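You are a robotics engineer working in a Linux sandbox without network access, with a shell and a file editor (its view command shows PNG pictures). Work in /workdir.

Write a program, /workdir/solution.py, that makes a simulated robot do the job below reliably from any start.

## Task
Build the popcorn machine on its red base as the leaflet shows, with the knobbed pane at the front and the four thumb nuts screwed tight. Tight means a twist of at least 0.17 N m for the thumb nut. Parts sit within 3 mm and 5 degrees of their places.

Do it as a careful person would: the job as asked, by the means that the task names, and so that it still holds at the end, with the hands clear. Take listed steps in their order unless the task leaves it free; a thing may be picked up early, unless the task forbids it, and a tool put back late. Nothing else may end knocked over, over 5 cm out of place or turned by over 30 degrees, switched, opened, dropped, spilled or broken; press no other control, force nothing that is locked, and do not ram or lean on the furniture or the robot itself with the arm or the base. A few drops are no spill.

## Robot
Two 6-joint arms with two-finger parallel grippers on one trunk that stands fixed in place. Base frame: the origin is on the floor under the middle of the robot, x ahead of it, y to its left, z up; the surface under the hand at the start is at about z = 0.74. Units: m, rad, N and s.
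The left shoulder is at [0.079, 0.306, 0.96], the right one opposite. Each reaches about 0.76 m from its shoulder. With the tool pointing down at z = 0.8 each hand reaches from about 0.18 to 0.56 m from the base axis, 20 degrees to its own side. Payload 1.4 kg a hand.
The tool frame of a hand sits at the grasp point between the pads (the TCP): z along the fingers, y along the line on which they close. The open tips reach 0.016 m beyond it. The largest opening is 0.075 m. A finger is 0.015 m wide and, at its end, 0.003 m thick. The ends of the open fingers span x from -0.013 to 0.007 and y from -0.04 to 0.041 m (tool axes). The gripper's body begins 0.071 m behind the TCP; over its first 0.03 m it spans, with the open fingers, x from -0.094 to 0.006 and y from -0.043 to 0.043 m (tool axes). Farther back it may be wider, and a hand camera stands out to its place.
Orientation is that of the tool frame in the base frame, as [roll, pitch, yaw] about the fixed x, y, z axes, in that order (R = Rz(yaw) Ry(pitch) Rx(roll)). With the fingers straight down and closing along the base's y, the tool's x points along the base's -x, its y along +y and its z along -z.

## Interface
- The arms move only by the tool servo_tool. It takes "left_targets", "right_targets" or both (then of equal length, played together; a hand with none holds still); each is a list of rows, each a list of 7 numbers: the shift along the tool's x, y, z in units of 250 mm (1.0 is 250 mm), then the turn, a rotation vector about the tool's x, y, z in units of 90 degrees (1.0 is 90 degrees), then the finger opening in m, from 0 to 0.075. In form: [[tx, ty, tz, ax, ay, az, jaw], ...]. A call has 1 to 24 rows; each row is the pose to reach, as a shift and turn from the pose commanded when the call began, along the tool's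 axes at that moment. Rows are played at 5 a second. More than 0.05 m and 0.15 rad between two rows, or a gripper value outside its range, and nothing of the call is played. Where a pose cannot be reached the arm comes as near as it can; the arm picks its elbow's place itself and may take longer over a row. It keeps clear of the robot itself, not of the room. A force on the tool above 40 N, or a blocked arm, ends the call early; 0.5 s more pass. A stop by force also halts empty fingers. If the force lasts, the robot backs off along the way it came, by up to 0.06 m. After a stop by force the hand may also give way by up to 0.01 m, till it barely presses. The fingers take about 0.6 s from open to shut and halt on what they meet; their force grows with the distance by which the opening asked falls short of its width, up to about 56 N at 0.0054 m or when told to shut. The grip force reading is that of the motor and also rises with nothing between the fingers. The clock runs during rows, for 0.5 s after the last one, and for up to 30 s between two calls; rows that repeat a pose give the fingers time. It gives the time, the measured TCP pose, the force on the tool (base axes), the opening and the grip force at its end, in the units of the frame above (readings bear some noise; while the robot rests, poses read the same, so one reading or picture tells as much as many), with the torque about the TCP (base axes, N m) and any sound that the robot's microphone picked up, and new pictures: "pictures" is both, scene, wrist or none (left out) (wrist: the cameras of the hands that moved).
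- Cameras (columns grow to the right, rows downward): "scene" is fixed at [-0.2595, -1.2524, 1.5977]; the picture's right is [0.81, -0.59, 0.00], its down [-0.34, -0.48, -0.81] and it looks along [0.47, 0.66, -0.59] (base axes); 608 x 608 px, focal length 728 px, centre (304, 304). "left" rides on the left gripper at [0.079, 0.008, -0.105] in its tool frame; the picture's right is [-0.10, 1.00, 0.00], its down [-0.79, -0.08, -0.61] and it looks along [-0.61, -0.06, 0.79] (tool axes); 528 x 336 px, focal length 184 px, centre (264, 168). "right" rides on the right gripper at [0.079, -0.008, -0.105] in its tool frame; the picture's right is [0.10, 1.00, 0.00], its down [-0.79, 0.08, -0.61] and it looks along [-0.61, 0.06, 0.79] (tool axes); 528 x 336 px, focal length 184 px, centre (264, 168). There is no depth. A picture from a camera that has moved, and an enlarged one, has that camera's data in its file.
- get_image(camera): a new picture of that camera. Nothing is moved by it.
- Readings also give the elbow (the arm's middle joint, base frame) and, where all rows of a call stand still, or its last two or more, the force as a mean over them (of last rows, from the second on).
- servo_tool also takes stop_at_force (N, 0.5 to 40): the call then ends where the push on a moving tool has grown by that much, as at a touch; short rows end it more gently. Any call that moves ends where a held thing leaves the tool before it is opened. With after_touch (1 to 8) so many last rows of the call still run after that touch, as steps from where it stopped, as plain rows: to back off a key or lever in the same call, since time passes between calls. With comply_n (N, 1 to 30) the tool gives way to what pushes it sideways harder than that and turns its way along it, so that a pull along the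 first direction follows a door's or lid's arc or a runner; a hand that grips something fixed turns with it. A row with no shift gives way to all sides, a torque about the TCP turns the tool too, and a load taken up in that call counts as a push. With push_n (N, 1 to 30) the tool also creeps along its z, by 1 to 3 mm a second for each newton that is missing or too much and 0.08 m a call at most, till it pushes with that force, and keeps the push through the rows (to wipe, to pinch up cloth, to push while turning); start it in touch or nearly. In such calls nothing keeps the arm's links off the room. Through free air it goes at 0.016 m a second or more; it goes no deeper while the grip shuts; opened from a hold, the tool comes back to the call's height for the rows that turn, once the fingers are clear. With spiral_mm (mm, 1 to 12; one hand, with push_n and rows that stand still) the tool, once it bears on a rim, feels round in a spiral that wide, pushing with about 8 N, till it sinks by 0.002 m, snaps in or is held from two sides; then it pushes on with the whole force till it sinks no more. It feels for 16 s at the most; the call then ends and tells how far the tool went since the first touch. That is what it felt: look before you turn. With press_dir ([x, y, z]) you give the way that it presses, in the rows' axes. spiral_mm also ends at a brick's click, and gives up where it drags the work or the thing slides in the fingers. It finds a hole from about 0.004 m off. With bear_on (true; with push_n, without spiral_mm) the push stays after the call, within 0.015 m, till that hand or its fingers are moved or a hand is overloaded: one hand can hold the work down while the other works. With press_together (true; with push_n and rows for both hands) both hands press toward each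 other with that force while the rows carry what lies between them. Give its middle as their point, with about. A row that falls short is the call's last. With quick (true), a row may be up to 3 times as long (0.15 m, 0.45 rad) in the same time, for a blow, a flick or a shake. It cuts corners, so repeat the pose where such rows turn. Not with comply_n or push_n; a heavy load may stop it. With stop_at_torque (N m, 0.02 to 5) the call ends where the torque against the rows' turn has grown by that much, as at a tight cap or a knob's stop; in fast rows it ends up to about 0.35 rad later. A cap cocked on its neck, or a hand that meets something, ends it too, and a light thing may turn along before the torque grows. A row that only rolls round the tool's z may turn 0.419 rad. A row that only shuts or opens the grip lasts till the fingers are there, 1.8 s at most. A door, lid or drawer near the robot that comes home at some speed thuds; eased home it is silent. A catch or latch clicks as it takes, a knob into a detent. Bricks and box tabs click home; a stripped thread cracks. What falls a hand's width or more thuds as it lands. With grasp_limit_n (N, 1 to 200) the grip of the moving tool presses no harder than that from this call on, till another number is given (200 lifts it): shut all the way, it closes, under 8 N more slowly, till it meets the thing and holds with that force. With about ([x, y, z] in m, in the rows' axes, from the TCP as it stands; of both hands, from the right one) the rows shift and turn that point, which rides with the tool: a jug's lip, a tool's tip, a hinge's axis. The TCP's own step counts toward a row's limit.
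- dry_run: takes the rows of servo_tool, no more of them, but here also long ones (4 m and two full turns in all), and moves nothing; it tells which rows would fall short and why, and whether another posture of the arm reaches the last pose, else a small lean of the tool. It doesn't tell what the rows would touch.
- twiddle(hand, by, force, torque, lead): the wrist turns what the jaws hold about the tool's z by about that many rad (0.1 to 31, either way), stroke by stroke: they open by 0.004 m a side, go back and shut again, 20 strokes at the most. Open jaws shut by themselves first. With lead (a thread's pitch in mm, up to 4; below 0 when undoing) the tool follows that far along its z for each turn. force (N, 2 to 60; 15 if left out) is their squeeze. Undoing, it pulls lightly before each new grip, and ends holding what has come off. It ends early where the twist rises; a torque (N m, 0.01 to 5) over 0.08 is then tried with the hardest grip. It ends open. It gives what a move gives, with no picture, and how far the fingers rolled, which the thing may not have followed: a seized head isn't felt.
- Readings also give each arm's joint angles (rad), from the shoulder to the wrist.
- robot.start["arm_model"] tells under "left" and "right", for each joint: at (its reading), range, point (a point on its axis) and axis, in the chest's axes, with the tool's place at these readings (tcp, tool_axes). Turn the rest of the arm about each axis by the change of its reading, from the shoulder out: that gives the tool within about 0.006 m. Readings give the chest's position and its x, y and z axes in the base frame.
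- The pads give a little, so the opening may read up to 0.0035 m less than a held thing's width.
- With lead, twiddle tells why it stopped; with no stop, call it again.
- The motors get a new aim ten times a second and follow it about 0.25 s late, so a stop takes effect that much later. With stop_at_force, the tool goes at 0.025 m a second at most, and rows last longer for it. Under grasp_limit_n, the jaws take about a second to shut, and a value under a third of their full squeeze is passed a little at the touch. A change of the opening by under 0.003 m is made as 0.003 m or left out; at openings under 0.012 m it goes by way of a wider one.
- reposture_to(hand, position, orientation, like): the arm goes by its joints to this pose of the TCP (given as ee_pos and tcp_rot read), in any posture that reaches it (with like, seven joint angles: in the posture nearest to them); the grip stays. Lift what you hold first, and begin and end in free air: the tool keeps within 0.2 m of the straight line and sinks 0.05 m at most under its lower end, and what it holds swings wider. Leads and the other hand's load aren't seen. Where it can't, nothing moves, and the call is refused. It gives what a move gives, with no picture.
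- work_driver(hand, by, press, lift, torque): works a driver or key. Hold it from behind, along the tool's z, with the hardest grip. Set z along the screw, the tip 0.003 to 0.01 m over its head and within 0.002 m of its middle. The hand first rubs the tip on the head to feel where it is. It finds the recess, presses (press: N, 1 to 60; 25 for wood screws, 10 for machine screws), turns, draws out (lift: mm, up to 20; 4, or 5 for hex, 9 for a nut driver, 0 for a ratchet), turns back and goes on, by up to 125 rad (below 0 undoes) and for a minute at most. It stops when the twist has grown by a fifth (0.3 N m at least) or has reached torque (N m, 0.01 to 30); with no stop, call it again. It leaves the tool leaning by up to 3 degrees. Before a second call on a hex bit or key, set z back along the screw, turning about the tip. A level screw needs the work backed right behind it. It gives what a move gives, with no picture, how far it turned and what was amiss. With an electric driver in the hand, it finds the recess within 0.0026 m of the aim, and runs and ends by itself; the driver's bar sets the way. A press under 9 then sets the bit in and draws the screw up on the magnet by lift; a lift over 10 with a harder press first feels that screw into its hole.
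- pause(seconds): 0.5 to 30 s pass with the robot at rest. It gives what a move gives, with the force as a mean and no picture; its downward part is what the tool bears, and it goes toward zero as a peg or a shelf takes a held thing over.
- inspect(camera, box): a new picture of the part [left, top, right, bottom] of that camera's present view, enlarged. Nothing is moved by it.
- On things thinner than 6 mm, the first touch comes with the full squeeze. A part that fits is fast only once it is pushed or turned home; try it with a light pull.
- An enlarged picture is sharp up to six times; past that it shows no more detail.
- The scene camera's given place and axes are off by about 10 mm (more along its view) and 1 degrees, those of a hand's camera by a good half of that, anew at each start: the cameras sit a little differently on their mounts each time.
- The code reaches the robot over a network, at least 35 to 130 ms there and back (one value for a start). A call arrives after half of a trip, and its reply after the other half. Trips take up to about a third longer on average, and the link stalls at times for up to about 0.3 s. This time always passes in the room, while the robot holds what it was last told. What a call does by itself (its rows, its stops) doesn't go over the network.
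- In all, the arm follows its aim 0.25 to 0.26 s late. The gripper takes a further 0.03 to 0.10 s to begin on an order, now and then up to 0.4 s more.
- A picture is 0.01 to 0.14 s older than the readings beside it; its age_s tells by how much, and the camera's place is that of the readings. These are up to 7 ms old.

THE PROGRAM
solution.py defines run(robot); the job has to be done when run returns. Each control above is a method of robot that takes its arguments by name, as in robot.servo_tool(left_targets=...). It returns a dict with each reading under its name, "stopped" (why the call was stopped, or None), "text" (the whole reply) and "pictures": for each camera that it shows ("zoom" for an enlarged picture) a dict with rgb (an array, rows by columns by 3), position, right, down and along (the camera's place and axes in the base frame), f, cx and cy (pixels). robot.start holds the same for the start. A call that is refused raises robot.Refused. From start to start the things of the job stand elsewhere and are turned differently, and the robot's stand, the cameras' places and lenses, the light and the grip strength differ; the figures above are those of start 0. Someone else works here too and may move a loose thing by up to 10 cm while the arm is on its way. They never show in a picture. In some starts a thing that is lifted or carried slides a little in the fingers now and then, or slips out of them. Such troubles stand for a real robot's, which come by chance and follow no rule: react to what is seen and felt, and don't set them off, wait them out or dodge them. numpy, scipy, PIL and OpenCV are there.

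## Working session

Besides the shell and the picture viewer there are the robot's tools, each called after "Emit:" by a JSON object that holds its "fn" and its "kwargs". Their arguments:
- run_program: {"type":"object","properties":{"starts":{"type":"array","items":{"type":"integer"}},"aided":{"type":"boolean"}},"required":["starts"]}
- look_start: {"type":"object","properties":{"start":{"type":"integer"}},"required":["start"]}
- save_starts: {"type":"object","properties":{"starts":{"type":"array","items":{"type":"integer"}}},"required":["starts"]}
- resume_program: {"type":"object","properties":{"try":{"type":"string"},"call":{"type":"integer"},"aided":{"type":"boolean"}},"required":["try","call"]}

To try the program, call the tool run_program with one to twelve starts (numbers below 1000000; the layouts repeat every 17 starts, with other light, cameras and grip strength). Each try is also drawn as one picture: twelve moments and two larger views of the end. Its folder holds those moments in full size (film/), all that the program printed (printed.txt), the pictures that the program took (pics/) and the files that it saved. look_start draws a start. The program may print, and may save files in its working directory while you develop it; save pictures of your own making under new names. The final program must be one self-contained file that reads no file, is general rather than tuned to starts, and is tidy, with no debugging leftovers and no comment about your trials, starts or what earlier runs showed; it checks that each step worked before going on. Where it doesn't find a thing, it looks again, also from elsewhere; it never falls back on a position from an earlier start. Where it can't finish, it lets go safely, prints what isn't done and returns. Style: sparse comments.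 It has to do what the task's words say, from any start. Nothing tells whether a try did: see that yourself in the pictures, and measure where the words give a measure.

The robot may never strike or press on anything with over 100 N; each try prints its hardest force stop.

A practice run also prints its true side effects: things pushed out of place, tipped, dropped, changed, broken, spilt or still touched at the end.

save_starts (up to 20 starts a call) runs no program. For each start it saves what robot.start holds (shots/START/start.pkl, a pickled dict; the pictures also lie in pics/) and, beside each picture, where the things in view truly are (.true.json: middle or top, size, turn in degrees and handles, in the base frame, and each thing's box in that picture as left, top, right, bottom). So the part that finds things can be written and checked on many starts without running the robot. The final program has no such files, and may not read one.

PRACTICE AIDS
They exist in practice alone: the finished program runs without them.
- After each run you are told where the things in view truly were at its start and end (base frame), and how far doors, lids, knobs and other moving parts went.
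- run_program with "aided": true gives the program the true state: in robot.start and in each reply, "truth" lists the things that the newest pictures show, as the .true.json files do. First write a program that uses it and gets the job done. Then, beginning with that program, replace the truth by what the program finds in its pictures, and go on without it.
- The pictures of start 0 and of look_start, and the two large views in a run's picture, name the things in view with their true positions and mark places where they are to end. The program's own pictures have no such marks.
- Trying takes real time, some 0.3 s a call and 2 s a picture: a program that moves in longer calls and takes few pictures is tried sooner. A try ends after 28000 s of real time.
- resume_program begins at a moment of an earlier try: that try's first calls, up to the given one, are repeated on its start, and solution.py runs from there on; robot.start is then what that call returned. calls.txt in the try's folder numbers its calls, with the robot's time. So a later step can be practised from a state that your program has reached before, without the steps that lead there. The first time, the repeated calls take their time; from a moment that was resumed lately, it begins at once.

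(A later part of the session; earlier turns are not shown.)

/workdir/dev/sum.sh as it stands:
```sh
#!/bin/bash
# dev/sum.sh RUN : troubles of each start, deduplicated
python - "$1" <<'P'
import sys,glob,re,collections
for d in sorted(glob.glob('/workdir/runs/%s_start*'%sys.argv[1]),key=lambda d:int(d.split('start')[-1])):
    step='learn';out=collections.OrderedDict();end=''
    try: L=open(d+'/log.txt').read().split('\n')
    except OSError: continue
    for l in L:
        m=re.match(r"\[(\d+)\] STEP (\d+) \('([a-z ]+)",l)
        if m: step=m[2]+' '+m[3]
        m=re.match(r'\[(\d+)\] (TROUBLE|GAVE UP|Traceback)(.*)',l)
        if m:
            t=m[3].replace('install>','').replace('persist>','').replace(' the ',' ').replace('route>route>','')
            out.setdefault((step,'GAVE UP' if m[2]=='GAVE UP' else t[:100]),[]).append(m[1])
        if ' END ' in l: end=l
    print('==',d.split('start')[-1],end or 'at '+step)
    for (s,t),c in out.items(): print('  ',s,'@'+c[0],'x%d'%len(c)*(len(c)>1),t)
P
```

Emit:
{"fn": "run_program", "kwargs": {"starts": [34,36,39,40,41,42,45,46,48,50,54,55], "aided": true}}

```text
start 34: the program ran to its end; ended at 2897 s after 1634 calls; force stops 0; side effects: none; picture: runs/035_start34/film.png
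truly, at the start (base frame, m): popcorn machine base middle [0.471, -0.227, 0.792], turned -89.0 degrees; steel pan middle [0.291, -0.678, 0.75], turned 122.0 degrees; heater ring middle [0.269, -0.346, 0.751], turned -139.0 degrees; popping pot middle [0.661, -0.219, 0.764], turned -75.0 degrees; brass stirrer middle [0.539, -0.409, 0.757], turned -62.0 degrees; popping pot lid middle [0.398, -0.419, 0.755], turned -101.0 degrees; corner post middle [0.34, 0.155, 0.833], turned -90.0 degrees; corner post middle [0.4, 0.155, 0.833], turned -90.0 degrees; corner post middle [0.46, 0.155, 0.833], turned -90.0 degrees; corner post middle [0.52, 0.155, 0.833], turned -90.0 degrees; wide pane middle [0.53, 0.0, 0.809], turned -90.0 degrees; narrow pane middle [0.48, 0.0, 0.809], turned -90.0 degrees; narrow pane middle [0.43, 0.0, 0.809], turned -90.0 degrees; serving pane middle [0.374, 0.0, 0.809], turned -90.0 degrees; machine roof middle [0.492, -0.61, 0.754], turned -95.0 degrees; popcorn sign middle [0.33, 0.0, 0.784], turned -90.0 degrees
truly, at the end (base frame, m): popcorn machine base middle [0.399, -0.373, 0.792], turned -144.0 degrees; steel pan middle [0.4, -0.374, 0.796], turned -144.0 degrees; popping pot middle [0.401, -0.376, 0.835], turned 159.0 degrees; popping pot lid middle [0.401, -0.377, 0.868], turned -125.0 degrees; corner post middle [0.503, -0.381, 0.849], turned 125.0 degrees; corner post middle [0.427, -0.275, 0.849], turned -145.0 degrees; corner post middle [0.374, -0.475, 0.849], turned -145.0 degrees; corner post middle [0.298, -0.37, 0.849], turned 125.0 degrees; wide pane middle [0.439, -0.428, 0.854], turned -144.0 degrees; narrow pane middle [0.336, -0.422, 0.854], turned 126.0 degrees; narrow pane middle [0.465, -0.328, 0.854],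 turned 126.0 degrees; serving pane middle [0.358, -0.318, 0.854], turned -144.0 degrees; machine roof middle [0.401, -0.376, 0.934], turned -144.0 degrees; popcorn sign middle [0.396, -0.369, 0.964], turned -144.0 degrees; kernel cup middle [0.422, -0.405, 0.931], turned 118.0 degrees; thumb nut middle [0.298, -0.37, 0.936], turned 112.0 degrees
Setback: the roof is not where it was
Setback: the nut is not where it was
Setback: the nut is not where it was

start 36: the program ran to its end; ended at 2919 s after 1632 calls; force stops 0; side effects: none; picture: runs/035_start36/film.png
truly, at the start (base frame, m): popcorn machine base middle [0.422, -0.211, 0.792], turned -91.0 degrees; steel pan middle [0.286, -0.591, 0.75], turned -84.0 degrees; heater ring middle [0.267, -0.468, 0.751], turned -114.0 degrees; popping pot middle [0.552, -0.384, 0.764], turned -71.0 degrees; brass stirrer middle [0.255, -0.311, 0.757], turned -132.0 degrees; popping pot lid middle [0.401, -0.384, 0.755], turned -96.0 degrees; corner post middle [0.34, 0.155, 0.833], turned -90.0 degrees; corner post middle [0.4, 0.155, 0.833], turned -90.0 degrees; corner post middle [0.46, 0.155, 0.833], turned -90.0 degrees; corner post middle [0.52, 0.155, 0.833], turned -90.0 degrees; wide pane middle [0.53, 0.0, 0.809], turned -90.0 degrees; narrow pane middle [0.48, 0.0, 0.809], turned -90.0 degrees; narrow pane middle [0.43, 0.0, 0.809], turned -90.0 degrees; serving pane middle [0.374, 0.0, 0.809], turned -90.0 degrees; machine roof middle [0.491, -0.642, 0.754], turned 146.0 degrees; popcorn sign middle [0.33, 0.0, 0.784], turned -90.0 degrees
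truly, at the end (base frame, m): popcorn machine base middle [0.4, -0.286, 0.792], turned -132.0 degrees; popping pot middle [0.402, -0.289, 0.835], turned -89.0 degrees; popping pot lid middle [0.403, -0.289, 0.868], turned -107.0 degrees; corner post middle [0.504, -0.271, 0.849], turned 137.0 degrees; corner post middle [0.407, -0.185, 0.849], turned -133.0 degrees; corner post middle [0.398, -0.391, 0.849], turned -133.0 degrees; corner post middle [0.3, -0.305, 0.849], turned 137.0 degrees; wide pane middle [0.451, -0.331, 0.854], turned -131.0 degrees; narrow pane middle [0.349, -0.348, 0.854], turned 139.0 degrees; narrow pane middle [0.455, -0.228, 0.854], turned 139.0 degrees; serving pane middle [0.349, -0.241, 0.854], turned -132.0 degrees; machine roof middle [0.403, -0.288, 0.934], turned -131.0 degrees; popcorn sign middle [0.396, -0.281, 0.964], turned -132.0 degrees; kernel cup middle [0.428, -0.312, 0.931], turned -48.0 degrees; thumb nut middle [0.398, -0.391, 0.936], turned -23.0 degrees; thumb nut middle [0.407, -0.185, 0.936], turned 39.0 degrees
Setback: the pan is not where it was
Setback: the post did not go in
Setback: the nut is not where it was
Setback: the nut is not where it was

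start 39: the program ran to its end; ended at 3467 s after 2127 calls; force stops 0; side effects: none; picture: runs/035_start39/film.png
truly, at the start (base frame, m): popcorn machine base middle [0.529, -0.129, 0.792], turned -83.0 degrees; steel pan middle [0.342, -0.491, 0.75], turned -92.0 degrees; heater ring middle [0.318, -0.335, 0.751], turned 104.0 degrees; popping pot middle [0.635, -0.299, 0.764], turned -178.0 degrees; brass stirrer middle [0.285, -0.148, 0.757], turned -4.0 degrees; popping pot lid middle [0.468, -0.312, 0.755], turned -93.0 degrees; corner post middle [0.39, 0.255, 0.833], turned -90.0 degrees; corner post middle [0.45, 0.255, 0.833], turned -90.0 degrees; corner post middle [0.51, 0.255, 0.833], turned -90.0 degrees; corner post middle [0.57, 0.255, 0.833], turned -90.0 degrees; wide pane middle [0.58, 0.1, 0.809], turned -90.0 degrees; narrow pane middle [0.53, 0.1, 0.809], turned -90.0 degrees; narrow pane middle [0.48, 0.1, 0.809], turned -90.0 degrees; serving pane middle [0.424, 0.1, 0.809], turned -90.0 degrees; machine roof middle [0.562, -0.518, 0.754], turned -64.0 degrees; popcorn sign middle [0.38, 0.1, 0.784], turned -90.0 degrees
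truly, at the end (base frame, m): popcorn machine base middle [0.423, -0.321, 0.792], turned -145.0 degrees; steel pan middle [0.424, -0.322, 0.796], turned -145.0 degrees; popping pot middle [0.425, -0.324, 0.835], turned 139.0 degrees; brass stirrer middle [0.418, -0.329, 0.832], turned -143.0 degrees; popping pot lid middle [0.425, -0.324, 0.868], turned -134.0 degrees; corner post middle [0.452, -0.224, 0.849], turned -146.0 degrees; corner post middle [0.396, -0.422, 0.849], turned 124.0 degrees; corner post middle [0.321, -0.316, 0.849], turned -146.0 degrees; corner post middle [0.527, -0.33, 0.849], turned -146.0 degrees; wide pane middle [0.462, -0.377, 0.854], turned -145.0 degrees; narrow pane middle [0.359, -0.37, 0.854], turned 125.0 degrees; narrow pane middle [0.49, -0.277, 0.854], turned 126.0 degrees; serving pane middle [0.383, -0.265, 0.854], turned -145.0 degrees; machine roof middle [0.424, -0.324, 0.934], turned -145.0 degrees; popcorn sign middle [0.418, -0.316, 0.964], turned -145.0 degrees; kernel cup middle [0.446, -0.354, 0.931], turned 96.0 degrees
Setback: the pan does not sit right
Setback: the post is not where it was
Setback: the left arm is held back
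Setback: the wide pane did not go in
Setback: the wide pane did not go in
Setback: the wide pane did not go in
Setback: the wide pane did not go in
Setback: the wide pane did not go in

start 40: the program ran to its end; ended at 2922 s after 1631 calls; force stops 0; side effects: none; picture: runs/035_start40/film.png
truly, at the start (base frame, m): popcorn machine base middle [0.515, -0.104, 0.792], turned -92.0 degrees; steel pan middle [0.324, -0.539, 0.75], turned -106.0 degrees; heater ring middle [0.292, -0.371, 0.751], turned -111.0 degrees; popping pot middle [0.547, -0.319, 0.764], turned 93.0 degrees; brass stirrer middle [0.297, -0.248, 0.757], turned -103.0 degrees; popping pot lid middle [0.427, -0.282, 0.755], turned -74.0 degrees; corner post middle [0.39, 0.255, 0.833], turned -90.0 degrees; corner post middle [0.45, 0.255, 0.833], turned -90.0 degrees; corner post middle [0.51, 0.255, 0.833], turned -90.0 degrees; corner post middle [0.57, 0.255, 0.833], turned -90.0 degrees; wide pane middle [0.58, 0.1, 0.809], turned -90.0 degrees; narrow pane middle [0.53, 0.1, 0.809], turned -90.0 degrees; narrow pane middle [0.48, 0.1, 0.809], turned -90.0 degrees; serving pane middle [0.424, 0.1, 0.809], turned -90.0 degrees; machine roof middle [0.547, -0.558, 0.754], turned -57.0 degrees; popcorn sign middle [0.38, 0.1, 0.784], turned -90.0 degrees
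truly, at the end (base frame, m): popcorn machine base middle [0.415, -0.368, 0.792], turned -146.0 degrees; steel pan middle [0.418, -0.371, 0.796], turned 34.0 degrees; heater ring middle [0.418, -0.371, 0.8], turned -78.0 degrees; popping pot middle [0.418, -0.371, 0.835], turned 63.0 degrees; brass stirrer middle [0.411, -0.376, 0.832], turned -143.0 degrees; popping pot lid middle [0.419, -0.372, 0.868], turned -101.0 degrees; corner post middle [0.52, -0.38, 0.849], turned -147.0 degrees; corner post middle [0.447, -0.272, 0.849], turned -147.0 degrees; corner post middle [0.388, -0.469, 0.849], turned 123.0 degrees; corner post middle [0.314, -0.362, 0.849], turned 123.0 degrees; wide pane middle [0.454, -0.424, 0.854], turned -146.0 degrees; narrow pane middle [0.351, -0.416, 0.854], turned 124.0 degrees; narrow pane middle [0.483, -0.326, 0.854], turned 125.0 degrees; serving pane middle [0.377, -0.312, 0.854], turned -146.0 degrees; machine roof middle [0.416, -0.371, 0.934], turned -145.0 degrees; popcorn sign middle [0.411, -0.362, 0.964], turned -145.0 degrees
Setback: the sign is not where it was

start 41: the program ran to its end; ended at 3370 s after 1877 calls; force stops 0; side effects: none; picture: runs/035_start41/film.png
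truly, at the start (base frame, m): popcorn machine base middle [0.574, -0.171, 0.792], turned -108.0 degrees; steel pan middle [0.383, -0.592, 0.75], turned 5.0 degrees; heater ring middle [0.351, -0.47, 0.751], turned -53.0 degrees; popping pot middle [0.685, -0.371, 0.764], turned -122.0 degrees; brass stirrer middle [0.353, -0.232, 0.757], turned 79.0 degrees; popping pot lid middle [0.488, -0.381, 0.755], turned -95.0 degrees; corner post middle [0.44, 0.205, 0.833], turned -90.0 degrees; corner post middle [0.5, 0.205, 0.833], turned -90.0 degrees; corner post middle [0.56, 0.205, 0.833], turned -90.0 degrees; corner post middle [0.62, 0.205, 0.833], turned -90.0 degrees; wide pane middle [0.63, 0.05, 0.809], turned -90.0 degrees; narrow pane middle [0.58, 0.05, 0.809], turned -90.0 degrees; narrow pane middle [0.53, 0.05, 0.809], turned -90.0 degrees; serving pane middle [0.474, 0.05, 0.809], turned -90.0 degrees; machine roof middle [0.618, -0.587, 0.754], turned 108.0 degrees; popcorn sign middle [0.43, 0.05, 0.784], turned -90.0 degrees
truly, at the end (base frame, m): popcorn machine base middle [0.379, -0.447, 0.792], turned -65.0 degrees; steel pan middle [0.382, -0.446, 0.796], turned 114.0 degrees; popping pot middle [0.381, -0.445, 0.835], turned -68.0 degrees; popping pot lid middle [0.38, -0.445, 0.868], turned -12.0 degrees; corner post middle [0.474, -0.492, 0.849], turned -157.0 degrees; corner post middle [0.356, -0.546, 0.849], turned 113.0 degrees; corner post middle [0.407, -0.346, 0.849], turned -156.0 degrees; corner post middle [0.289, -0.401, 0.849], turned 113.0 degrees; wide pane middle [0.441, -0.419, 0.854], turned 115.0 degrees; narrow pane middle [0.348, -0.373, 0.854], turned -155.0 degrees; narrow pane middle [0.416, -0.519, 0.854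], turned -155.0 degrees; serving pane middle [0.317, -0.476, 0.854], turned -65.0 degrees; machine roof middle [0.381, -0.446, 0.934], turned -65.0 degrees; popcorn sign middle [0.37, -0.45, 0.964], turned -65.0 degrees; kernel cup middle [0.411, -0.43, 0.931], turned 66.0 degrees; thumb nut middle [0.289, -0.401, 0.936], turned -156.0 degrees
Setback: the post did not go in
Setback: the post did not go in
Setback: the nut is not where it was

start 42: the program ran to its end; ended at 3047 s after 1641 calls; force stops 0; side effects: none; picture: runs/035_start42/film.png
truly, at the start (base frame, m): popcorn machine base middle [0.461, -0.157, 0.792], turned -95.0 degrees; steel pan middle [0.316, -0.551, 0.75], turned 26.0 degrees; heater ring middle [0.293, -0.421, 0.751], turned -131.0 degrees; popping pot middle [0.621, -0.37, 0.764], turned -101.0 degrees; brass stirrer middle [0.297, -0.337, 0.757], turned 87.0 degrees; popping pot lid middle [0.46, -0.372, 0.755], turned -64.0 degrees; corner post middle [0.39, 0.205, 0.833], turned -90.0 degrees; corner post middle [0.45, 0.205, 0.833], turned -90.0 degrees; corner post middle [0.51, 0.205, 0.833], turned -90.0 degrees; corner post middle [0.57, 0.205, 0.833], turned -90.0 degrees; wide pane middle [0.58, 0.05, 0.809], turned -90.0 degrees; narrow pane middle [0.53, 0.05, 0.809], turned -90.0 degrees; narrow pane middle [0.48, 0.05, 0.809], turned -90.0 degrees; serving pane middle [0.424, 0.05, 0.809], turned -90.0 degrees; machine roof middle [0.521, -0.605, 0.754], turned 77.0 degrees; popcorn sign middle [0.38, 0.05, 0.784], turned -90.0 degrees
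truly, at the end (base frame, m): popcorn machine base middle [0.398, -0.309, 0.792], turned -137.0 degrees; steel pan middle [0.399, -0.311, 0.796], turned 43.0 degrees; popping pot middle [0.4, -0.312, 0.835], turned -129.0 degrees; popping pot lid middle [0.401, -0.312, 0.868], turned -104.0 degrees; corner post middle [0.502, -0.304, 0.849], turned -138.0 degrees; corner post middle [0.414, -0.209, 0.849], turned -138.0 degrees; corner post middle [0.386, -0.413, 0.849], turned 132.0 degrees; corner post middle [0.297, -0.319, 0.849], turned 133.0 degrees; wide pane middle [0.58, 0.05, 0.809], turned -90.0 degrees; narrow pane middle [0.342, -0.366, 0.854], turned 134.0 degrees; narrow pane middle [0.458, -0.256, 0.854], turned 134.0 degrees; serving pane middle [0.351, -0.259, 0.854], turned -136.0 degrees; machine roof middle [0.4, -0.312, 0.934], turned -137.0 degrees; popcorn sign middle [0.393, -0.304, 0.964], turned -137.0 degrees; kernel cup middle [0.424, -0.337, 0.931], turned 60.0 degrees; thumb nut middle [0.297, -0.319, 0.936], turned 139.0 degrees
Setback: the stirrer is not where it was
Setback: the lid is not where it was
Setback: the left arm is held back
Setback: the left arm is held back
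Setback: the left arm is held back
Setback: the left arm is held back
Setback: the left arm is held back
Setback: the left arm is held back
Setback: the left arm is held back
Setback: the left arm is held back
Setback: the nut is not where it was

start 45: the program ran to its end; ended at 3078 s after 1694 calls; force stops 0; side effects: none; picture: runs/035_start45/film.png
truly, at the start (base frame, m): popcorn machine base middle [0.514, -0.107, 0.792], turned -93.0 degrees; steel pan middle [0.381, -0.529, 0.75], turned 104.0 degrees; heater ring middle [0.369, -0.36, 0.751], turned 92.0 degrees; popping pot middle [0.635, -0.365, 0.764], turned -20.0 degrees; brass stirrer middle [0.359, -0.25, 0.757], turned -88.0 degrees; popping pot lid middle [0.464, -0.371, 0.755], turned 84.0 degrees; corner post middle [0.44, 0.255, 0.833], turned -90.0 degrees; corner post middle [0.5, 0.255, 0.833], turned -90.0 degrees; corner post middle [0.56, 0.255, 0.833], turned -90.0 degrees; corner post middle [0.62, 0.255, 0.833], turned -90.0 degrees; wide pane middle [0.63, 0.1, 0.809], turned -90.0 degrees; narrow pane middle [0.58, 0.1, 0.809], turned -90.0 degrees; narrow pane middle [0.53, 0.1, 0.809], turned -90.0 degrees; serving pane middle [0.474, 0.1, 0.809], turned -90.0 degrees; machine roof middle [0.584, -0.548, 0.754], turned 0.0 degrees; popcorn sign middle [0.43, 0.1, 0.784], turned -90.0 degrees
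truly, at the end (base frame, m): popcorn machine base middle [0.379, -0.413, 0.792], turned -143.0 degrees; steel pan middle [0.381, -0.414, 0.796], turned -143.0 degrees; popping pot middle [0.381, -0.416, 0.835], turned -48.0 degrees; popping pot lid middle [0.382, -0.417, 0.868], turned 74.0 degrees; corner post middle [0.484, -0.42, 0.849], turned 125.0 degrees; corner post middle [0.355, -0.515, 0.849], turned 125.0 degrees; corner post middle [0.407, -0.316, 0.849], turned -145.0 degrees; corner post middle [0.278, -0.411, 0.849], turned 125.0 degrees; wide pane middle [0.42, -0.468, 0.854], turned -143.0 degrees; narrow pane middle [0.316, -0.463, 0.854], turned 127.0 degrees; narrow pane middle [0.446, -0.368, 0.854], turned 127.0 degrees; serving pane middle [0.338, -0.359, 0.854], turned -143.0 degrees; machine roof middle [0.379, -0.416, 0.934], turned -143.0 degrees; popcorn sign middle [0.374, -0.407, 0.964], turned -144.0 degrees; kernel cup middle [0.401, -0.444, 0.931], turned -53.0 degrees; thumb nut middle [0.278, -0.411, 0.936], turned -28.0 degrees
Setback: the right arm is held back
Setback: the right arm is held back

start 46: the program ran to its end; ended at 3409 s after 1856 calls; force stops 0; side effects: none; picture: runs/035_start46/film.png
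truly, at the start (base frame, m): popcorn machine base middle [0.577, -0.175, 0.792], turned -75.0 degrees; steel pan middle [0.387, -0.547, 0.75], turned -127.0 degrees; heater ring middle [0.366, -0.096, 0.751], turned 161.0 degrees; popping pot middle [0.642, -0.387, 0.764], turned -58.0 degrees; brass stirrer middle [0.348, -0.388, 0.757], turned -27.0 degrees; popping pot lid middle [0.45, -0.371, 0.755], turned -91.0 degrees; corner post middle [0.44, 0.205, 0.833], turned -90.0 degrees; corner post middle [0.5, 0.205, 0.833], turned -90.0 degrees; corner post middle [0.56, 0.205, 0.833], turned -90.0 degrees; corner post middle [0.62, 0.205, 0.833], turned -90.0 degrees; wide pane middle [0.63, 0.05, 0.809], turned -90.0 degrees; narrow pane middle [0.58, 0.05, 0.809], turned -90.0 degrees; narrow pane middle [0.53, 0.05, 0.809], turned -90.0 degrees; serving pane middle [0.474, 0.05, 0.809], turned -90.0 degrees; machine roof middle [0.6, -0.586, 0.754], turned 10.0 degrees; popcorn sign middle [0.43, 0.05, 0.784], turned -90.0 degrees
truly, at the end (base frame, m): popcorn machine base middle [0.38, -0.442, 0.792], turned -64.0 degrees; steel pan middle [0.381, -0.44, 0.796], turned -64.0 degrees; heater ring middle [0.383, -0.44, 0.8], turned 162.0 degrees; popping pot middle [0.382, -0.44, 0.835], turned -34.0 degrees; popping pot lid middle [0.381, -0.44, 0.868], turned -64.0 degrees; corner post middle [0.476, -0.484, 0.849], turned -155.0 degrees; corner post middle [0.359, -0.541, 0.849], turned 114.0 degrees; corner post middle [0.406, -0.341, 0.849], turned -154.0 degrees; corner post middle [0.289, -0.398, 0.849], turned 114.0 degrees; wide pane middle [0.441, -0.413, 0.854], turned 116.0 degrees; narrow pane middle [0.347, -0.37, 0.854], turned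 -154.0 degrees; narrow pane middle [0.418, -0.513, 0.854], turned -154.0 degrees; serving pane middle [0.319, -0.473, 0.854], turned -64.0 degrees; machine roof middle [0.382, -0.441, 0.934], turned -63.0 degrees; popcorn sign middle [0.374, -0.445, 0.964], turned -63.0 degrees; kernel cup middle [0.413, -0.424, 0.931], turned -11.0 degrees
Setback: the narrow pane did not go in
Setback: the narrow pane did not go in
Setback: the narrow pane did not go in
Setback: the nut is not where it was

start 48: the program ran to its end; ended at 715 s after 501 calls; force stops 0; side effects: none; picture: runs/035_start48/film.png
truly, at the start (base frame, m): popcorn machine base middle [0.514, -0.173, 0.792], turned -75.0 degrees; steel pan middle [0.334, -0.637, 0.75], turned -73.0 degrees; heater ring middle [0.309, -0.462, 0.751], turned -2.0 degrees; popping pot middle [0.547, -0.381, 0.764], turned -88.0 degrees; brass stirrer middle [0.317, -0.126, 0.757], turned -84.0 degrees; popping pot lid middle [0.339, -0.335, 0.755], turned -86.0 degrees; corner post middle [0.39, 0.205, 0.833], turned -90.0 degrees; corner post middle [0.45, 0.205, 0.833], turned -90.0 degrees; corner post middle [0.51, 0.205, 0.833], turned -90.0 degrees; corner post middle [0.57, 0.205, 0.833], turned -90.0 degrees; wide pane middle [0.58, 0.05, 0.809], turned -90.0 degrees; narrow pane middle [0.53, 0.05, 0.809], turned -90.0 degrees; narrow pane middle [0.48, 0.05, 0.809], turned -90.0 degrees; serving pane middle [0.424, 0.05, 0.809], turned -90.0 degrees; machine roof middle [0.541, -0.587, 0.754], turned -165.0 degrees; popcorn sign middle [0.38, 0.05, 0.784], turned -90.0 degrees
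truly, at the end (base frame, m): popcorn machine base middle [0.428, -0.352, 0.792], turned -147.0 degrees; steel pan middle [0.43, -0.354, 0.796], turned -147.0 degrees; heater ring middle [0.43, -0.354, 0.8], turned 12.0 degrees; popping pot middle [0.431, -0.355, 0.835], turned -150.0 degrees; popping pot lid middle [0.432, -0.355, 0.868], turned -128.0 degrees; corner post middle [0.533, -0.365, 0.849], turned -147.0 degrees; corner post middle [0.369, 0.166, 0.75], turned -97.0 degrees; corner post middle [0.51, 0.205, 0.833], turned -90.0 degrees; corner post middle [0.57, 0.205, 0.833], turned -90.0 degrees; wide pane middle [0.58, 0.05, 0.809], turned -90.0 degrees; narrow pane middle [0.53, 0.05, 0.809], turned -90.0 degrees; narrow pane middle [0.48, 0.05, 0.809], turned -90.0 degrees; serving pane middle [0.424, 0.05, 0.809], turned -90.0 degrees; machine roof middle [0.541, -0.587, 0.754], turned -165.0 degrees; popcorn sign middle [0.38, 0.05, 0.784], turned -90.0 degrees; kernel cup middle [0.32, -0.223, 0.761], turned -50.0 degrees
Setback: the heater is not where it was
Setback: the heater is not where it was
Setback: the heater is not where it was
Setback: the left arm is held back
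Setback: the left arm is held back
Setback: the left arm is held back
Setback: the left arm is held back
Setback: the left arm is held back
Setback: the left arm is held back
Setback: the left arm is held back
Setback: the left arm is held back
Setback: the left arm is held back
Setback: the left arm is held back

start 50: the program ran to its end; ended at 3837 s after 2343 calls; force stops 0; side effects: none; picture: runs/035_start50/film.png
truly, at the start (base frame, m): popcorn machine base middle [0.477, -0.03, 0.792], turned -90.0 degrees; steel pan middle [0.33, -0.478, 0.75], turned -21.0 degrees; heater ring middle [0.305, -0.109, 0.751], turned -96.0 degrees; popping pot middle [0.649, 0.01, 0.764], turned 24.0 degrees; brass stirrer middle [0.446, -0.325, 0.757], turned -82.0 degrees; popping pot lid middle [0.434, -0.218, 0.755], turned -84.0 degrees; corner post middle [0.39, 0.355, 0.833], turned -90.0 degrees; corner post middle [0.45, 0.355, 0.833], turned -90.0 degrees; corner post middle [0.51, 0.355, 0.833], turned -90.0 degrees; corner post middle [0.57, 0.355, 0.833], turned -90.0 degrees; wide pane middle [0.58, 0.2, 0.809], turned -90.0 degrees; narrow pane middle [0.53, 0.2, 0.809], turned -90.0 degrees; narrow pane middle [0.48, 0.2, 0.809], turned -90.0 degrees; serving pane middle [0.424, 0.2, 0.809], turned -90.0 degrees; machine roof middle [0.541, -0.481, 0.754], turned -13.0 degrees; popcorn sign middle [0.38, 0.2, 0.784], turned -90.0 degrees
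truly, at the end (base frame, m): popcorn machine base middle [0.348, -0.403, 0.792], turned -58.0 degrees; steel pan middle [0.35, -0.401, 0.796], turned 122.0 degrees; popping pot middle [0.35, -0.402, 0.835], turned 3.0 degrees; popping pot lid middle [0.349, -0.402, 0.868], turned -142.0 degrees; corner post middle [0.448, -0.436, 0.849], turned 120.0 degrees; corner post middle [0.337, -0.504, 0.849], turned 120.0 degrees; corner post middle [0.364, -0.3, 0.849], turned -150.0 degrees; corner post middle [0.253, -0.368, 0.849], turned 120.0 degrees; narrow pane middle [0.309, -0.334, 0.854], turned -148.0 degrees; narrow pane middle [0.393, -0.469, 0.854], turned -148.0 degrees; serving pane middle [0.29, -0.439, 0.854], turned -58.0 degrees; machine roof middle [0.35, -0.402, 0.934], turned -59.0 degrees; popcorn sign middle [0.341, -0.407, 0.964], turned -58.0 degrees; kernel cup middle [0.379, -0.383, 0.931], turned 177.0 degrees; thumb nut middle [0.253, -0.368, 0.936], turned 145.0 degrees; thumb nut middle [0.364, -0.3, 0.936], turned 10.0 degrees
Setback: the narrow pane did not go in
Setback: the narrow pane did not go in
Setback: the narrow pane did not go in
Setback: the narrow pane did not go in
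Setback: the sign did not go in

start 54: the program ran to its end; ended at 2770 s after 1577 calls; force stops 0; side effects: none; picture: runs/035_start54/film.png
truly, at the start (base frame, m): popcorn machine base middle [0.391, -0.186, 0.792], turned -86.0 degrees; steel pan middle [0.285, -0.609, 0.75], turned -4.0 degrees; heater ring middle [0.268, -0.445, 0.751], turned -123.0 degrees; popping pot middle [0.573, -0.282, 0.764], turned -110.0 degrees; brass stirrer middle [0.234, -0.349, 0.757], turned 13.0 degrees; popping pot lid middle [0.375, -0.355, 0.755], turned -90.0 degrees; corner post middle [0.34, 0.205, 0.833], turned -90.0 degrees; corner post middle [0.4, 0.205, 0.833], turned -90.0 degrees; corner post middle [0.46, 0.205, 0.833], turned -90.0 degrees; corner post middle [0.52, 0.205, 0.833], turned -90.0 degrees; wide pane middle [0.53, 0.05, 0.809], turned -90.0 degrees; narrow pane middle [0.48, 0.05, 0.809], turned -90.0 degrees; narrow pane middle [0.43, 0.05, 0.809], turned -90.0 degrees; serving pane middle [0.374, 0.05, 0.809], turned -90.0 degrees; machine roof middle [0.502, -0.547, 0.754], turned 65.0 degrees; popcorn sign middle [0.33, 0.05, 0.784], turned -90.0 degrees
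truly, at the end (base frame, m): popcorn machine base middle [0.376, -0.244, 0.792], turned -117.0 degrees; steel pan middle [0.378, -0.245, 0.796], turned 63.0 degrees; popping pot middle [0.379, -0.245, 0.835], turned -129.0 degrees; corner post middle [0.473, -0.204, 0.849], turned 152.0 degrees; corner post middle [0.399, -0.347, 0.849], turned 152.0 degrees; corner post middle [0.358, -0.145, 0.849], turned -117.0 degrees; corner post middle [0.284, -0.287, 0.849], turned 151.0 degrees; wide pane middle [0.437, -0.275, 0.854], turned -117.0 degrees; narrow pane middle [0.342, -0.317, 0.854], turned 153.0 degrees; narrow pane middle [0.415, -0.175, 0.854], turned 153.0 degrees; serving pane middle [0.315, -0.213, 0.854], turned -117.0 degrees; machine roof middle [0.379, -0.246, 0.934], turned -117.0 degrees; popcorn sign middle [0.37, -0.24, 0.964], turned -117.0 degrees; kernel cup middle [0.41, -0.261, 0.931], turned -12.0 degrees; thumb nut middle [0.358, -0.146, 0.936], turned 92.0 degrees; thumb nut middle [0.284, -0.287, 0.936], turned -12.0 degrees
Setback: the narrow pane could not be held over its place

start 55: the program ran to its end; ended at 1214 s after 815 calls; force stops 0; side effects: none; picture: runs/035_start55/film.png
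truly, at the start (base frame, m): popcorn machine base middle [0.503, -0.163, 0.792], turned -96.0 degrees; steel pan middle [0.323, -0.629, 0.75], turned -106.0 degrees; heater ring middle [0.371, -0.458, 0.751], turned 147.0 degrees; popping pot middle [0.591, -0.363, 0.764], turned 174.0 degrees; brass stirrer middle [0.31, -0.366, 0.757], turned -7.0 degrees; popping pot lid middle [0.448, -0.352, 0.755], turned -86.0 degrees; corner post middle [0.39, 0.205, 0.833], turned -90.0 degrees; corner post middle [0.45, 0.205, 0.833], turned -90.0 degrees; corner post middle [0.51, 0.205, 0.833], turned -90.0 degrees; corner post middle [0.57, 0.205, 0.833], turned -90.0 degrees; wide pane middle [0.58, 0.05, 0.809], turned -90.0 degrees; narrow pane middle [0.53, 0.05, 0.809], turned -90.0 degrees; narrow pane middle [0.48, 0.05, 0.809], turned -90.0 degrees; serving pane middle [0.424, 0.05, 0.809], turned -90.0 degrees; machine roof middle [0.512, -0.578, 0.754], turned 88.0 degrees; popcorn sign middle [0.38, 0.05, 0.784], turned -90.0 degrees
truly, at the end (base frame, m): popcorn machine base middle [0.423, -0.329, 0.792], turned -142.0 degrees; steel pan middle [0.426, -0.332, 0.796], turned 38.0 degrees; heater ring middle [0.426, -0.332, 0.8], turned 172.0 degrees; popping pot middle [0.426, -0.332, 0.835], turned 145.0 degrees; popping pot lid middle [0.427, -0.333, 0.868], turned -91.0 degrees; corner post middle [0.528, -0.334, 0.849], turned -143.0 degrees; corner post middle [0.449, -0.231, 0.849], turned -142.0 degrees; corner post middle [0.402, -0.432, 0.849], turned 128.0 degrees; corner post middle [0.378, -0.087, 0.766], turned -31.0 degrees; wide pane middle [0.58, 0.05, 0.809], turned -90.0 degrees; narrow pane middle [0.53, 0.05, 0.809], turned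 -90.0 degrees; narrow pane middle [0.48, 0.05, 0.809], turned -90.0 degrees; serving pane middle [0.424, 0.051, 0.809], turned -90.0 degrees; machine roof middle [0.512, -0.578, 0.754], turned 88.0 degrees; popcorn sign middle [0.38, 0.05, 0.784], turned -90.0 degrees; kernel cup middle [0.298, -0.528, 0.761], turned 42.0 degrees
Setback: the heater does not sit right
Setback: the heater does not sit right
Setback: the heater does not sit right
Setback: the stirrer is not where it was
Setback: the post is not where it was
Setback: the post is not where it was
Setback: the post could not be brought within reach
Setback: the post is not where it was
Setback: the post could not be brought within reach
Setback: the post could not be brought within reach
Setback: the post could not be brought within reach
Setback: the post could not be brought within reach
Setback: the post could not be brought within reach
```

```bash
cd /workdir; dev/sum.sh 035 | cut -c1-150; grep -h "TEST" runs/035_start*/log.txt | tr '\n' ' '
```

```text
== 34 [1634] END wall 5120 cpu 346 sim 2897
   13 roof @781   roof is not where it was fetch>relay>pick>pick>grasp:1515
   17 nut @1365   nut is not where it was fetch>turn_over>relay>pick>pick>grasp:1515
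   17 nut @1394   nut is not where it was fetch:1632
== 36 [1632] END wall 5369 cpu 350 sim 2919
   0 pan @93   pan is not where it was fetch>pick>pick>grasp:1515
   7 post @503   post did not go in seat:2218
   17 nut @1374 x2  nut is not where it was fetch:1632
== 39 [2127] END wall 6166 cpu 368 sim 3466
   0 pan @132   pan does not sit right install:2257
   5 post @382   post is not where it was fetch>pick>pick>grasp:1515
   11 wide pane @877   left arm is held back fetch>pick>pick>grasp>reach:795
   11 wide pane @977 x5  wide pane did not go in seat:2218
== 40 [1631] END wall 5065 cpu 280 sim 2922
   19 sign @1581   sign is not where it was seat>approach>sight:1939
== 41 [1877] END wall 6116 cpu 418 sim 3370
   5 post @440 x2  post did not go in seat:2218
   17 nut @1621   nut is not where it was fetch>pick>pick>grasp:1515
== 42 [1641] END wall 4881 cpu 301 sim 3047
   3 stirrer @217   stirrer is not where it was fetch>pick>pick>grasp:1515
   4 lid @281   lid is not where it was seat>approach>travel>glide>send>send:750
   11 wide pane @783 x8  left arm is held back fetch>pick>pick>grasp>reach:795
   11 wide pane @835  GAVE UP
   17 nut @1412   nut is not where it was fetch:1632
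== 45 [1694] END wall 5617 cpu 326 sim 3078
   10 narrow pane @666   right arm is held back fetch>pick>pick>grasp>reach:795
   11 wide pane @765   right arm is held back fetch>pick>pick>reach:795
== 46 [1856] END wall 6347 cpu 428 sim 3409
   9 narrow pane @684 x3  narrow pane did not go in seat:2218
   17 nut @1610   nut is not where it was fetch>pick>pick>grasp:1515
== 48 [501] END wall 959 cpu 120 sim 715
   1 heater @142 x2  heater is not where it was fetch>pick>pick>reach>line>steer>send>send:750
   1 heater @155   heater is not where it was fetch>pick>pick>grasp:1515
   6 post @429 x8  left arm is held back fetch>relay>set_down>reach:795
   6 post @482  GAVE UP
   6 post @488 x2  left arm is held back put_back>set_down>reach:795
== 50 [2343] END wall 6939 cpu 476 sim 3837
   9 narrow pane @761   narrow pane did not go in seat:2218
   10 narrow pane @932 x3  narrow pane did not go in seat:2218
   19 sign @2228   sign did not go in seat:2218
== 54 [1577] END wall 5191 cpu 319 sim 2770
   10 narrow pane @680   narrow pane could not be held over its place seat>slot>hover:1963
== 55 [815] END wall 1460 cpu 187 sim 1210
   1 heater @177 x3  heater does not sit right install:2257
   3 stirrer @407   stirrer is not where it was seat>approach>travel>glide>send>send:750
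   6 post @614   post is not where it was fetch>pick>pick>grasp:1515
   8 post @787   post is not where it was fetch>pick>pick>grasp:1515
   8 post @800 x6  post could not be brought within reach fetch:1657
   8 post @805   post is not where it was fetch>relay>pick>pick>grasp:1515
   8 post @815  GAVE UP
[1321] TEST TIP [1356] TEST TIPPED -0.06 [1298] TEST TIP [1330] TEST TIPPED 0.0 [1331] TEST TIP [1355] TEST TIPPED -1.0 [2002] TEST TIP [2039] TEST TIPPED 1.0 [1348] TEST TIP [1385] TEST TIPPED 0.04 
```

```bash
cd /workdir && ls && ls runs | tail -15 && wc -l src/*.py && cat dev/w.sh
```

```text
__pycache__
build.sh
dev
final.py
pics
runs
shots
solution.py
src
src_bak10
src_bak11
src_bak5
src_bak6
src_bak7
src_bak8
src_bak9
start0
tmp
034_start35
034_start37
034_start38
035_start34
035_start36
035_start39
035_start40
035_start41
035_start42
035_start45
035_start46
035_start48
035_start50
035_start54
035_start55
   177 src/10_geometry.py
   258 src/20_shapes.py
   186 src/30_vision.py
   184 src/40_arm.py
   136 src/50_world.py
    52 src/60_survey.py
   104 src/62_search.py
    99 src/64_kinds.py
   171 src/70_scene.py
   205 src/74_handling.py
   301 src/76_moving.py
   208 src/78_assembly.py
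   112 src/79_screwing.py
   218 src/80_job.py
  2411 total
#!/bin/bash
# dev/w.sh RUNDIR from to : log lines between two calls
awk -v a=$2 -v b=$3 '{n=substr($1,2,length($1)-2)+0; if(substr($1,1,1)=="[" && n>=a && n<=b) print}' /workdir/runs/$1*/log.txt | cut -c1-${4:-150}
```

```bash
cd /workdir && cat src/40_arm.py
```

```text
# ---------------------------------------------------------------- one arm

OPEN = 0.075
STIFFNESS = np.array([80, 80, 80, 10, 10, 10])
DEADBAND = np.array([5.5, 12, 7.5, 6, 6, 7.5]) * 1e-3
GIVE = np.array([0, 0.8, 1.1, 4, 3.5, 0]) * 1e-3
BEND = np.array([0.08, 0.07, 0.09, 0.04, 0.035, 0.03])
SAG = np.array([10, 45, 35, 80, 80, 50]) * 1e-3
LASH = np.array([1.9, 0, 0, 0, 0, 1.1]) * 1e-3
ARM_BALLS = [(1, (0, 0, z), 0.05) for z in (0, .07, .14, .2, .264)]
ARM_BALLS += [(2, (-.06, 0, z), 0.04) for z in (0, .06, .12, .18, .245)] + [(3, (0, 0, .074), 0.048)]


class Arm:
    """Moves one arm by its joints and keeps the difference between read and true angles."""

    def __init__(self, robot, name):
        self.robot, self.name, self.side = robot, name, 1 if name == 'left' else -1
        self.aim, self.bias = None, np.zeros(3)
        self.read(robot.start)
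        self.given_mount = inv(self.read_pose) @ self.camera_of(robot.start['pictures'][name])
        self.mount, self.offset, self.give, self.shift = self.given_mount, np.zeros(6), GIVE, np.zeros(3)
        self.aim, self.first, self.in_step = self.q, self.q, False
        self.sag = np.zeros(6)
        self.jaw, self.held, self.grey = OPEN, None, np.full(3, 95.0)

    @staticmethod
    def camera_of(data):
        return pose(data['position'], Rotation.from_matrix(np.c_[data['right'], data['down'], data['along']]).as_matrix())

    def read(self, reply):
        angles = Rotation.from_euler('xyz', reply[self.name + '_tcp_rot'])
        self.read_pose = pose(reply[self.name + '_ee_pos'], angles.as_matrix())
        self.take(pose(self.bias) @ self.read_pose)
        self.gap, self.load, self.torque = (reply[self.name + key] for key in ('_finger_gap', '_ft_force', '_ft_torque'))

    def take(self, T):
        self.q = inverse(T, self.side)[0]
        if self.aim is not None:
            lag = self.aim - self.q
            self.q -= LASH * np.tanh(lag / 0.002) + BEND * (lag - lag.clip(-DEADBAND, DEADBAND))

    def error(self, q):
        return self.offset + self.give * weight_torque(q, self.side)

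    def pose(self, q=None):
        q = self.q if q is None else q
        return pose(self.shift) @ forward(q + self.error(q), self.side)

    def balls(self, q, jaw):
        """Centres and radii of spheres that fill the arm; the hand's come first."""
        F, hand = frames(q + self.error(q), self.side), hand_balls(jaw, self.side)
        links = np.stack([apply(F[link], at) for link, at, _ in ARM_BALLS], -2)
        return np.concatenate([apply(F[6], hand[:, :3]), links], -2) + self.shift, np.r_[hand[:, 3], [r for _, _, r in ARM_BALLS]]

    def joints(self, T):
        """The readings at which the tool truly has these poses, and the room left to the limits."""
        q, room = inverse(pose(-self.shift) @ T, self.side)
        q = q - self.error(q)
        return q, np.minimum(room, np.minimum(q - LOW, HIGH - q).min(-1))

    def photo(self, box=None):
        if box is None:
            data = self.robot.get_image(camera=self.name)['pictures'][self.name]
        else:
            data = self.robot.inspect(camera=self.name, box=[float(v) for v in box])['pictures']['zoom']
        T = self.camera_of(data) @ inv(self.given_mount)
        self.bias = (T - self.read_pose)[:3, 3].clip(-0.002, 0.002)
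        self.take(T)
        return Picture(data, self)

    def pixels(self, points, q=None):
        """Where points lie in the camera's whole view, and how far ahead of it."""
        lens = self.robot.start['pictures'][self.name]
        local = apply(inv(self.pose(q) @ self.mount), points)
        return lens['f'] * local[..., :2] / np.maximum(local[..., 2:], MM) + (lens['cx'], lens['cy']), local[..., 2]

    def view_size(self):
        return np.array(self.robot.start['pictures'][self.name]['rgb'].shape[1::-1])

    def close_up(self, points, most=5.0):
        size = self.view_size()
        pixels = self.pixels(points)[0].clip(0, size)
        low, high = pixels.min(0), pixels.max(0)
        span = size * np.clip(((high - low + 16) / size).max(), 1 / most, 1)
        corner = ((low + high - span) / 2).clip(0, size - span)
        return self.photo([*corner, *(corner + span)])

    def resync(self):
        """Give the arm an absolute aim, since its rows are all relative to the last one."""
        q = self.aim.clip(LOW + 0.02, HIGH - 0.02)
        T, s = forward(q, self.side), -self.side
        like = [s * q[0], q[1], 0, q[2], q[3], s * q[4] + PI / 2, s * q[5]]
        try:
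            reply = self.robot.reposture_to(hand=self.name, position=T[:3, 3].tolist(), like=[float(a) for a in like],
                                            orientation=Rotation.from_matrix(T[:3, :3]).as_euler('xyz').tolist())
        except self.robot.Refused:
            return
        self.aim, self.in_step = q, not reply['stopped']
        self.read(reply)

    def rows_between(self, first, last):
        T = forward(np.linspace(first, last, 7), self.side)
        steps = diff(T[1:], T[:-1])
        return 6 * max(norm(steps[:, :3], axis=1).max() / 0.047, norm(steps[:, 3:], axis=1).max() / 0.142)

    def send(self, aims, jaw=None, **options):
        """Play joint aims, a row each; long steps are split. False if the arm did not get through."""
        self.jaw = self.jaw if jaw is None else float(np.clip(jaw, 0, OPEN))
        if not self.in_step:
            self.resync()
        rows = [self.aim]
        for aim in np.clip(aims, LOW + 0.005, HIGH - 0.005):
            rows += list(np.linspace(rows[-1], aim, 2 + int(self.rows_between(rows[-1], aim)))[1:])
        for first in range(1, len(rows), 24):
            batch = np.array(rows[first:first + 24])
            steps = diff(inv(forward(self.aim, self.side)) @ forward(batch, self.side), np.eye(4))
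            table = np.c_[steps[:, :3] / 0.25, steps[:, 3:] / (PI / 2), [self.jaw] * len(batch)]
            reply = self.robot.servo_tool(**{self.name + '_targets': table.tolist()}, **options)
            self.aim = batch[-1]
            self.read(reply)
            through = not reply['stopped'] and not any(key.startswith(self.name + ' hand') for key in reply)
            if not through:
                self.aim, self.in_step = self.q + self.sag, False
            if self.held and self.gap < self.held.kind.least:
                thing, self.held, self.sag = self.held, None, 0 * self.sag
                thing.put(thing.pose())
                thing.dropped = True
                raise Lost(thing)
            if not through:
                return False
        return True

    def glide(self, path, speed=1.0):
        """Follow joint waypoints, easing into and out of each leg."""
        rows, start = [], self.aim
        for goal in np.asarray(path) + self.sag:
            pace = np.r_[0.4, np.ones(int(1.09 * self.rows_between(start, goal) / speed)), 0.4]
            rows += list(start + (np.cumsum(pace) / pace.sum())[:, None] * (goal - start))
            start = goal
        return self.send(rows + rows[-1:])

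    def levers(self, q, at):
        """Joint torques for a unit force along each axis, at a point that rides with the tool."""
        J = jacobian(q, self.side)
        return J[..., :3] + np.cross(J[..., 3:], (forward(q, self.side)[..., :3, :3] @ at)[..., None, :])

    def steer(self, poses, force=0 * Z, at=0 * Z, **options):
        """Follow tool poses, a row each, leading each joint through its friction and bearing on with the force."""
        path, way, mark, aims = self.joints(np.reshape(poses, (-1, 4, 4)))[0], np.zeros(6), self.q, []
        for q, push in zip(path, np.broadcast_to(force, (len(path), 3))):
            moved = abs(q - mark) > 0.001
            way, mark = np.where(moved, np.sign(q - mark), way), np.where(moved, q, mark)
            aims.append(q + self.sag + way * DEADBAND + self.levers(q, at) @ push / STIFFNESS)
        return self.send(aims, **options)

    def line(self, goal, step=0.012, **options):
        far = diff(goal, self.pose())
        return self.steer(between(self.pose(), goal, 2 + int(max(norm(far[:3]), norm(far[3:]) * 0.2) / step)), **options)

    def reach(self, goal, tolerance=0.002, step=0.012):
        """Go straight to a pose in free air, learning how much the arm sags."""
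        sag = self.sag
        for attempt, worst in enumerate((1, 0.018, 0.01, 0.007)):
            if not self.line(goal, step) or norm(diff(goal, self.pose())[:3]) > worst:
                break
            miss = self.joints(goal)[0] - self.q
            self.sag = (self.sag + miss ** 3 / (miss ** 2 + 0.005 ** 2)).clip(-SAG, SAG)
            if norm(diff(goal, self.pose()) * (1, 1, 1, 0.2, 0.2, 0.2)) < tolerance + 0.004 * (attempt > 1):
                return
        if norm(diff(goal, self.pose()) * (1, 1, 1, 0.2, 0.2, 0.2)) > tolerance + 0.004:
            log('  HELD', diff(goal, self.pose()) * 1000, self.sag * 1000, (self.aim - self.q) * 1000, attempt)
            self.sag = sag
            raise Trouble('the %s arm is held back' % self.name)

    def force(self, at=0 * Z):
        """The force that the tool exerts, from how far the soft joints are held back."""
        weight = 1 / (DEADBAND * STIFFNESS)
        return np.linalg.lstsq(self.levers(self.q, at) * weight[:, None], (self.aim - self.q - self.sag) / DEADBAND, rcond=None)[0]

    def grip(self, jaw, rows=4, **options):
        return self.send([self.aim] * rows, jaw, **options)
```

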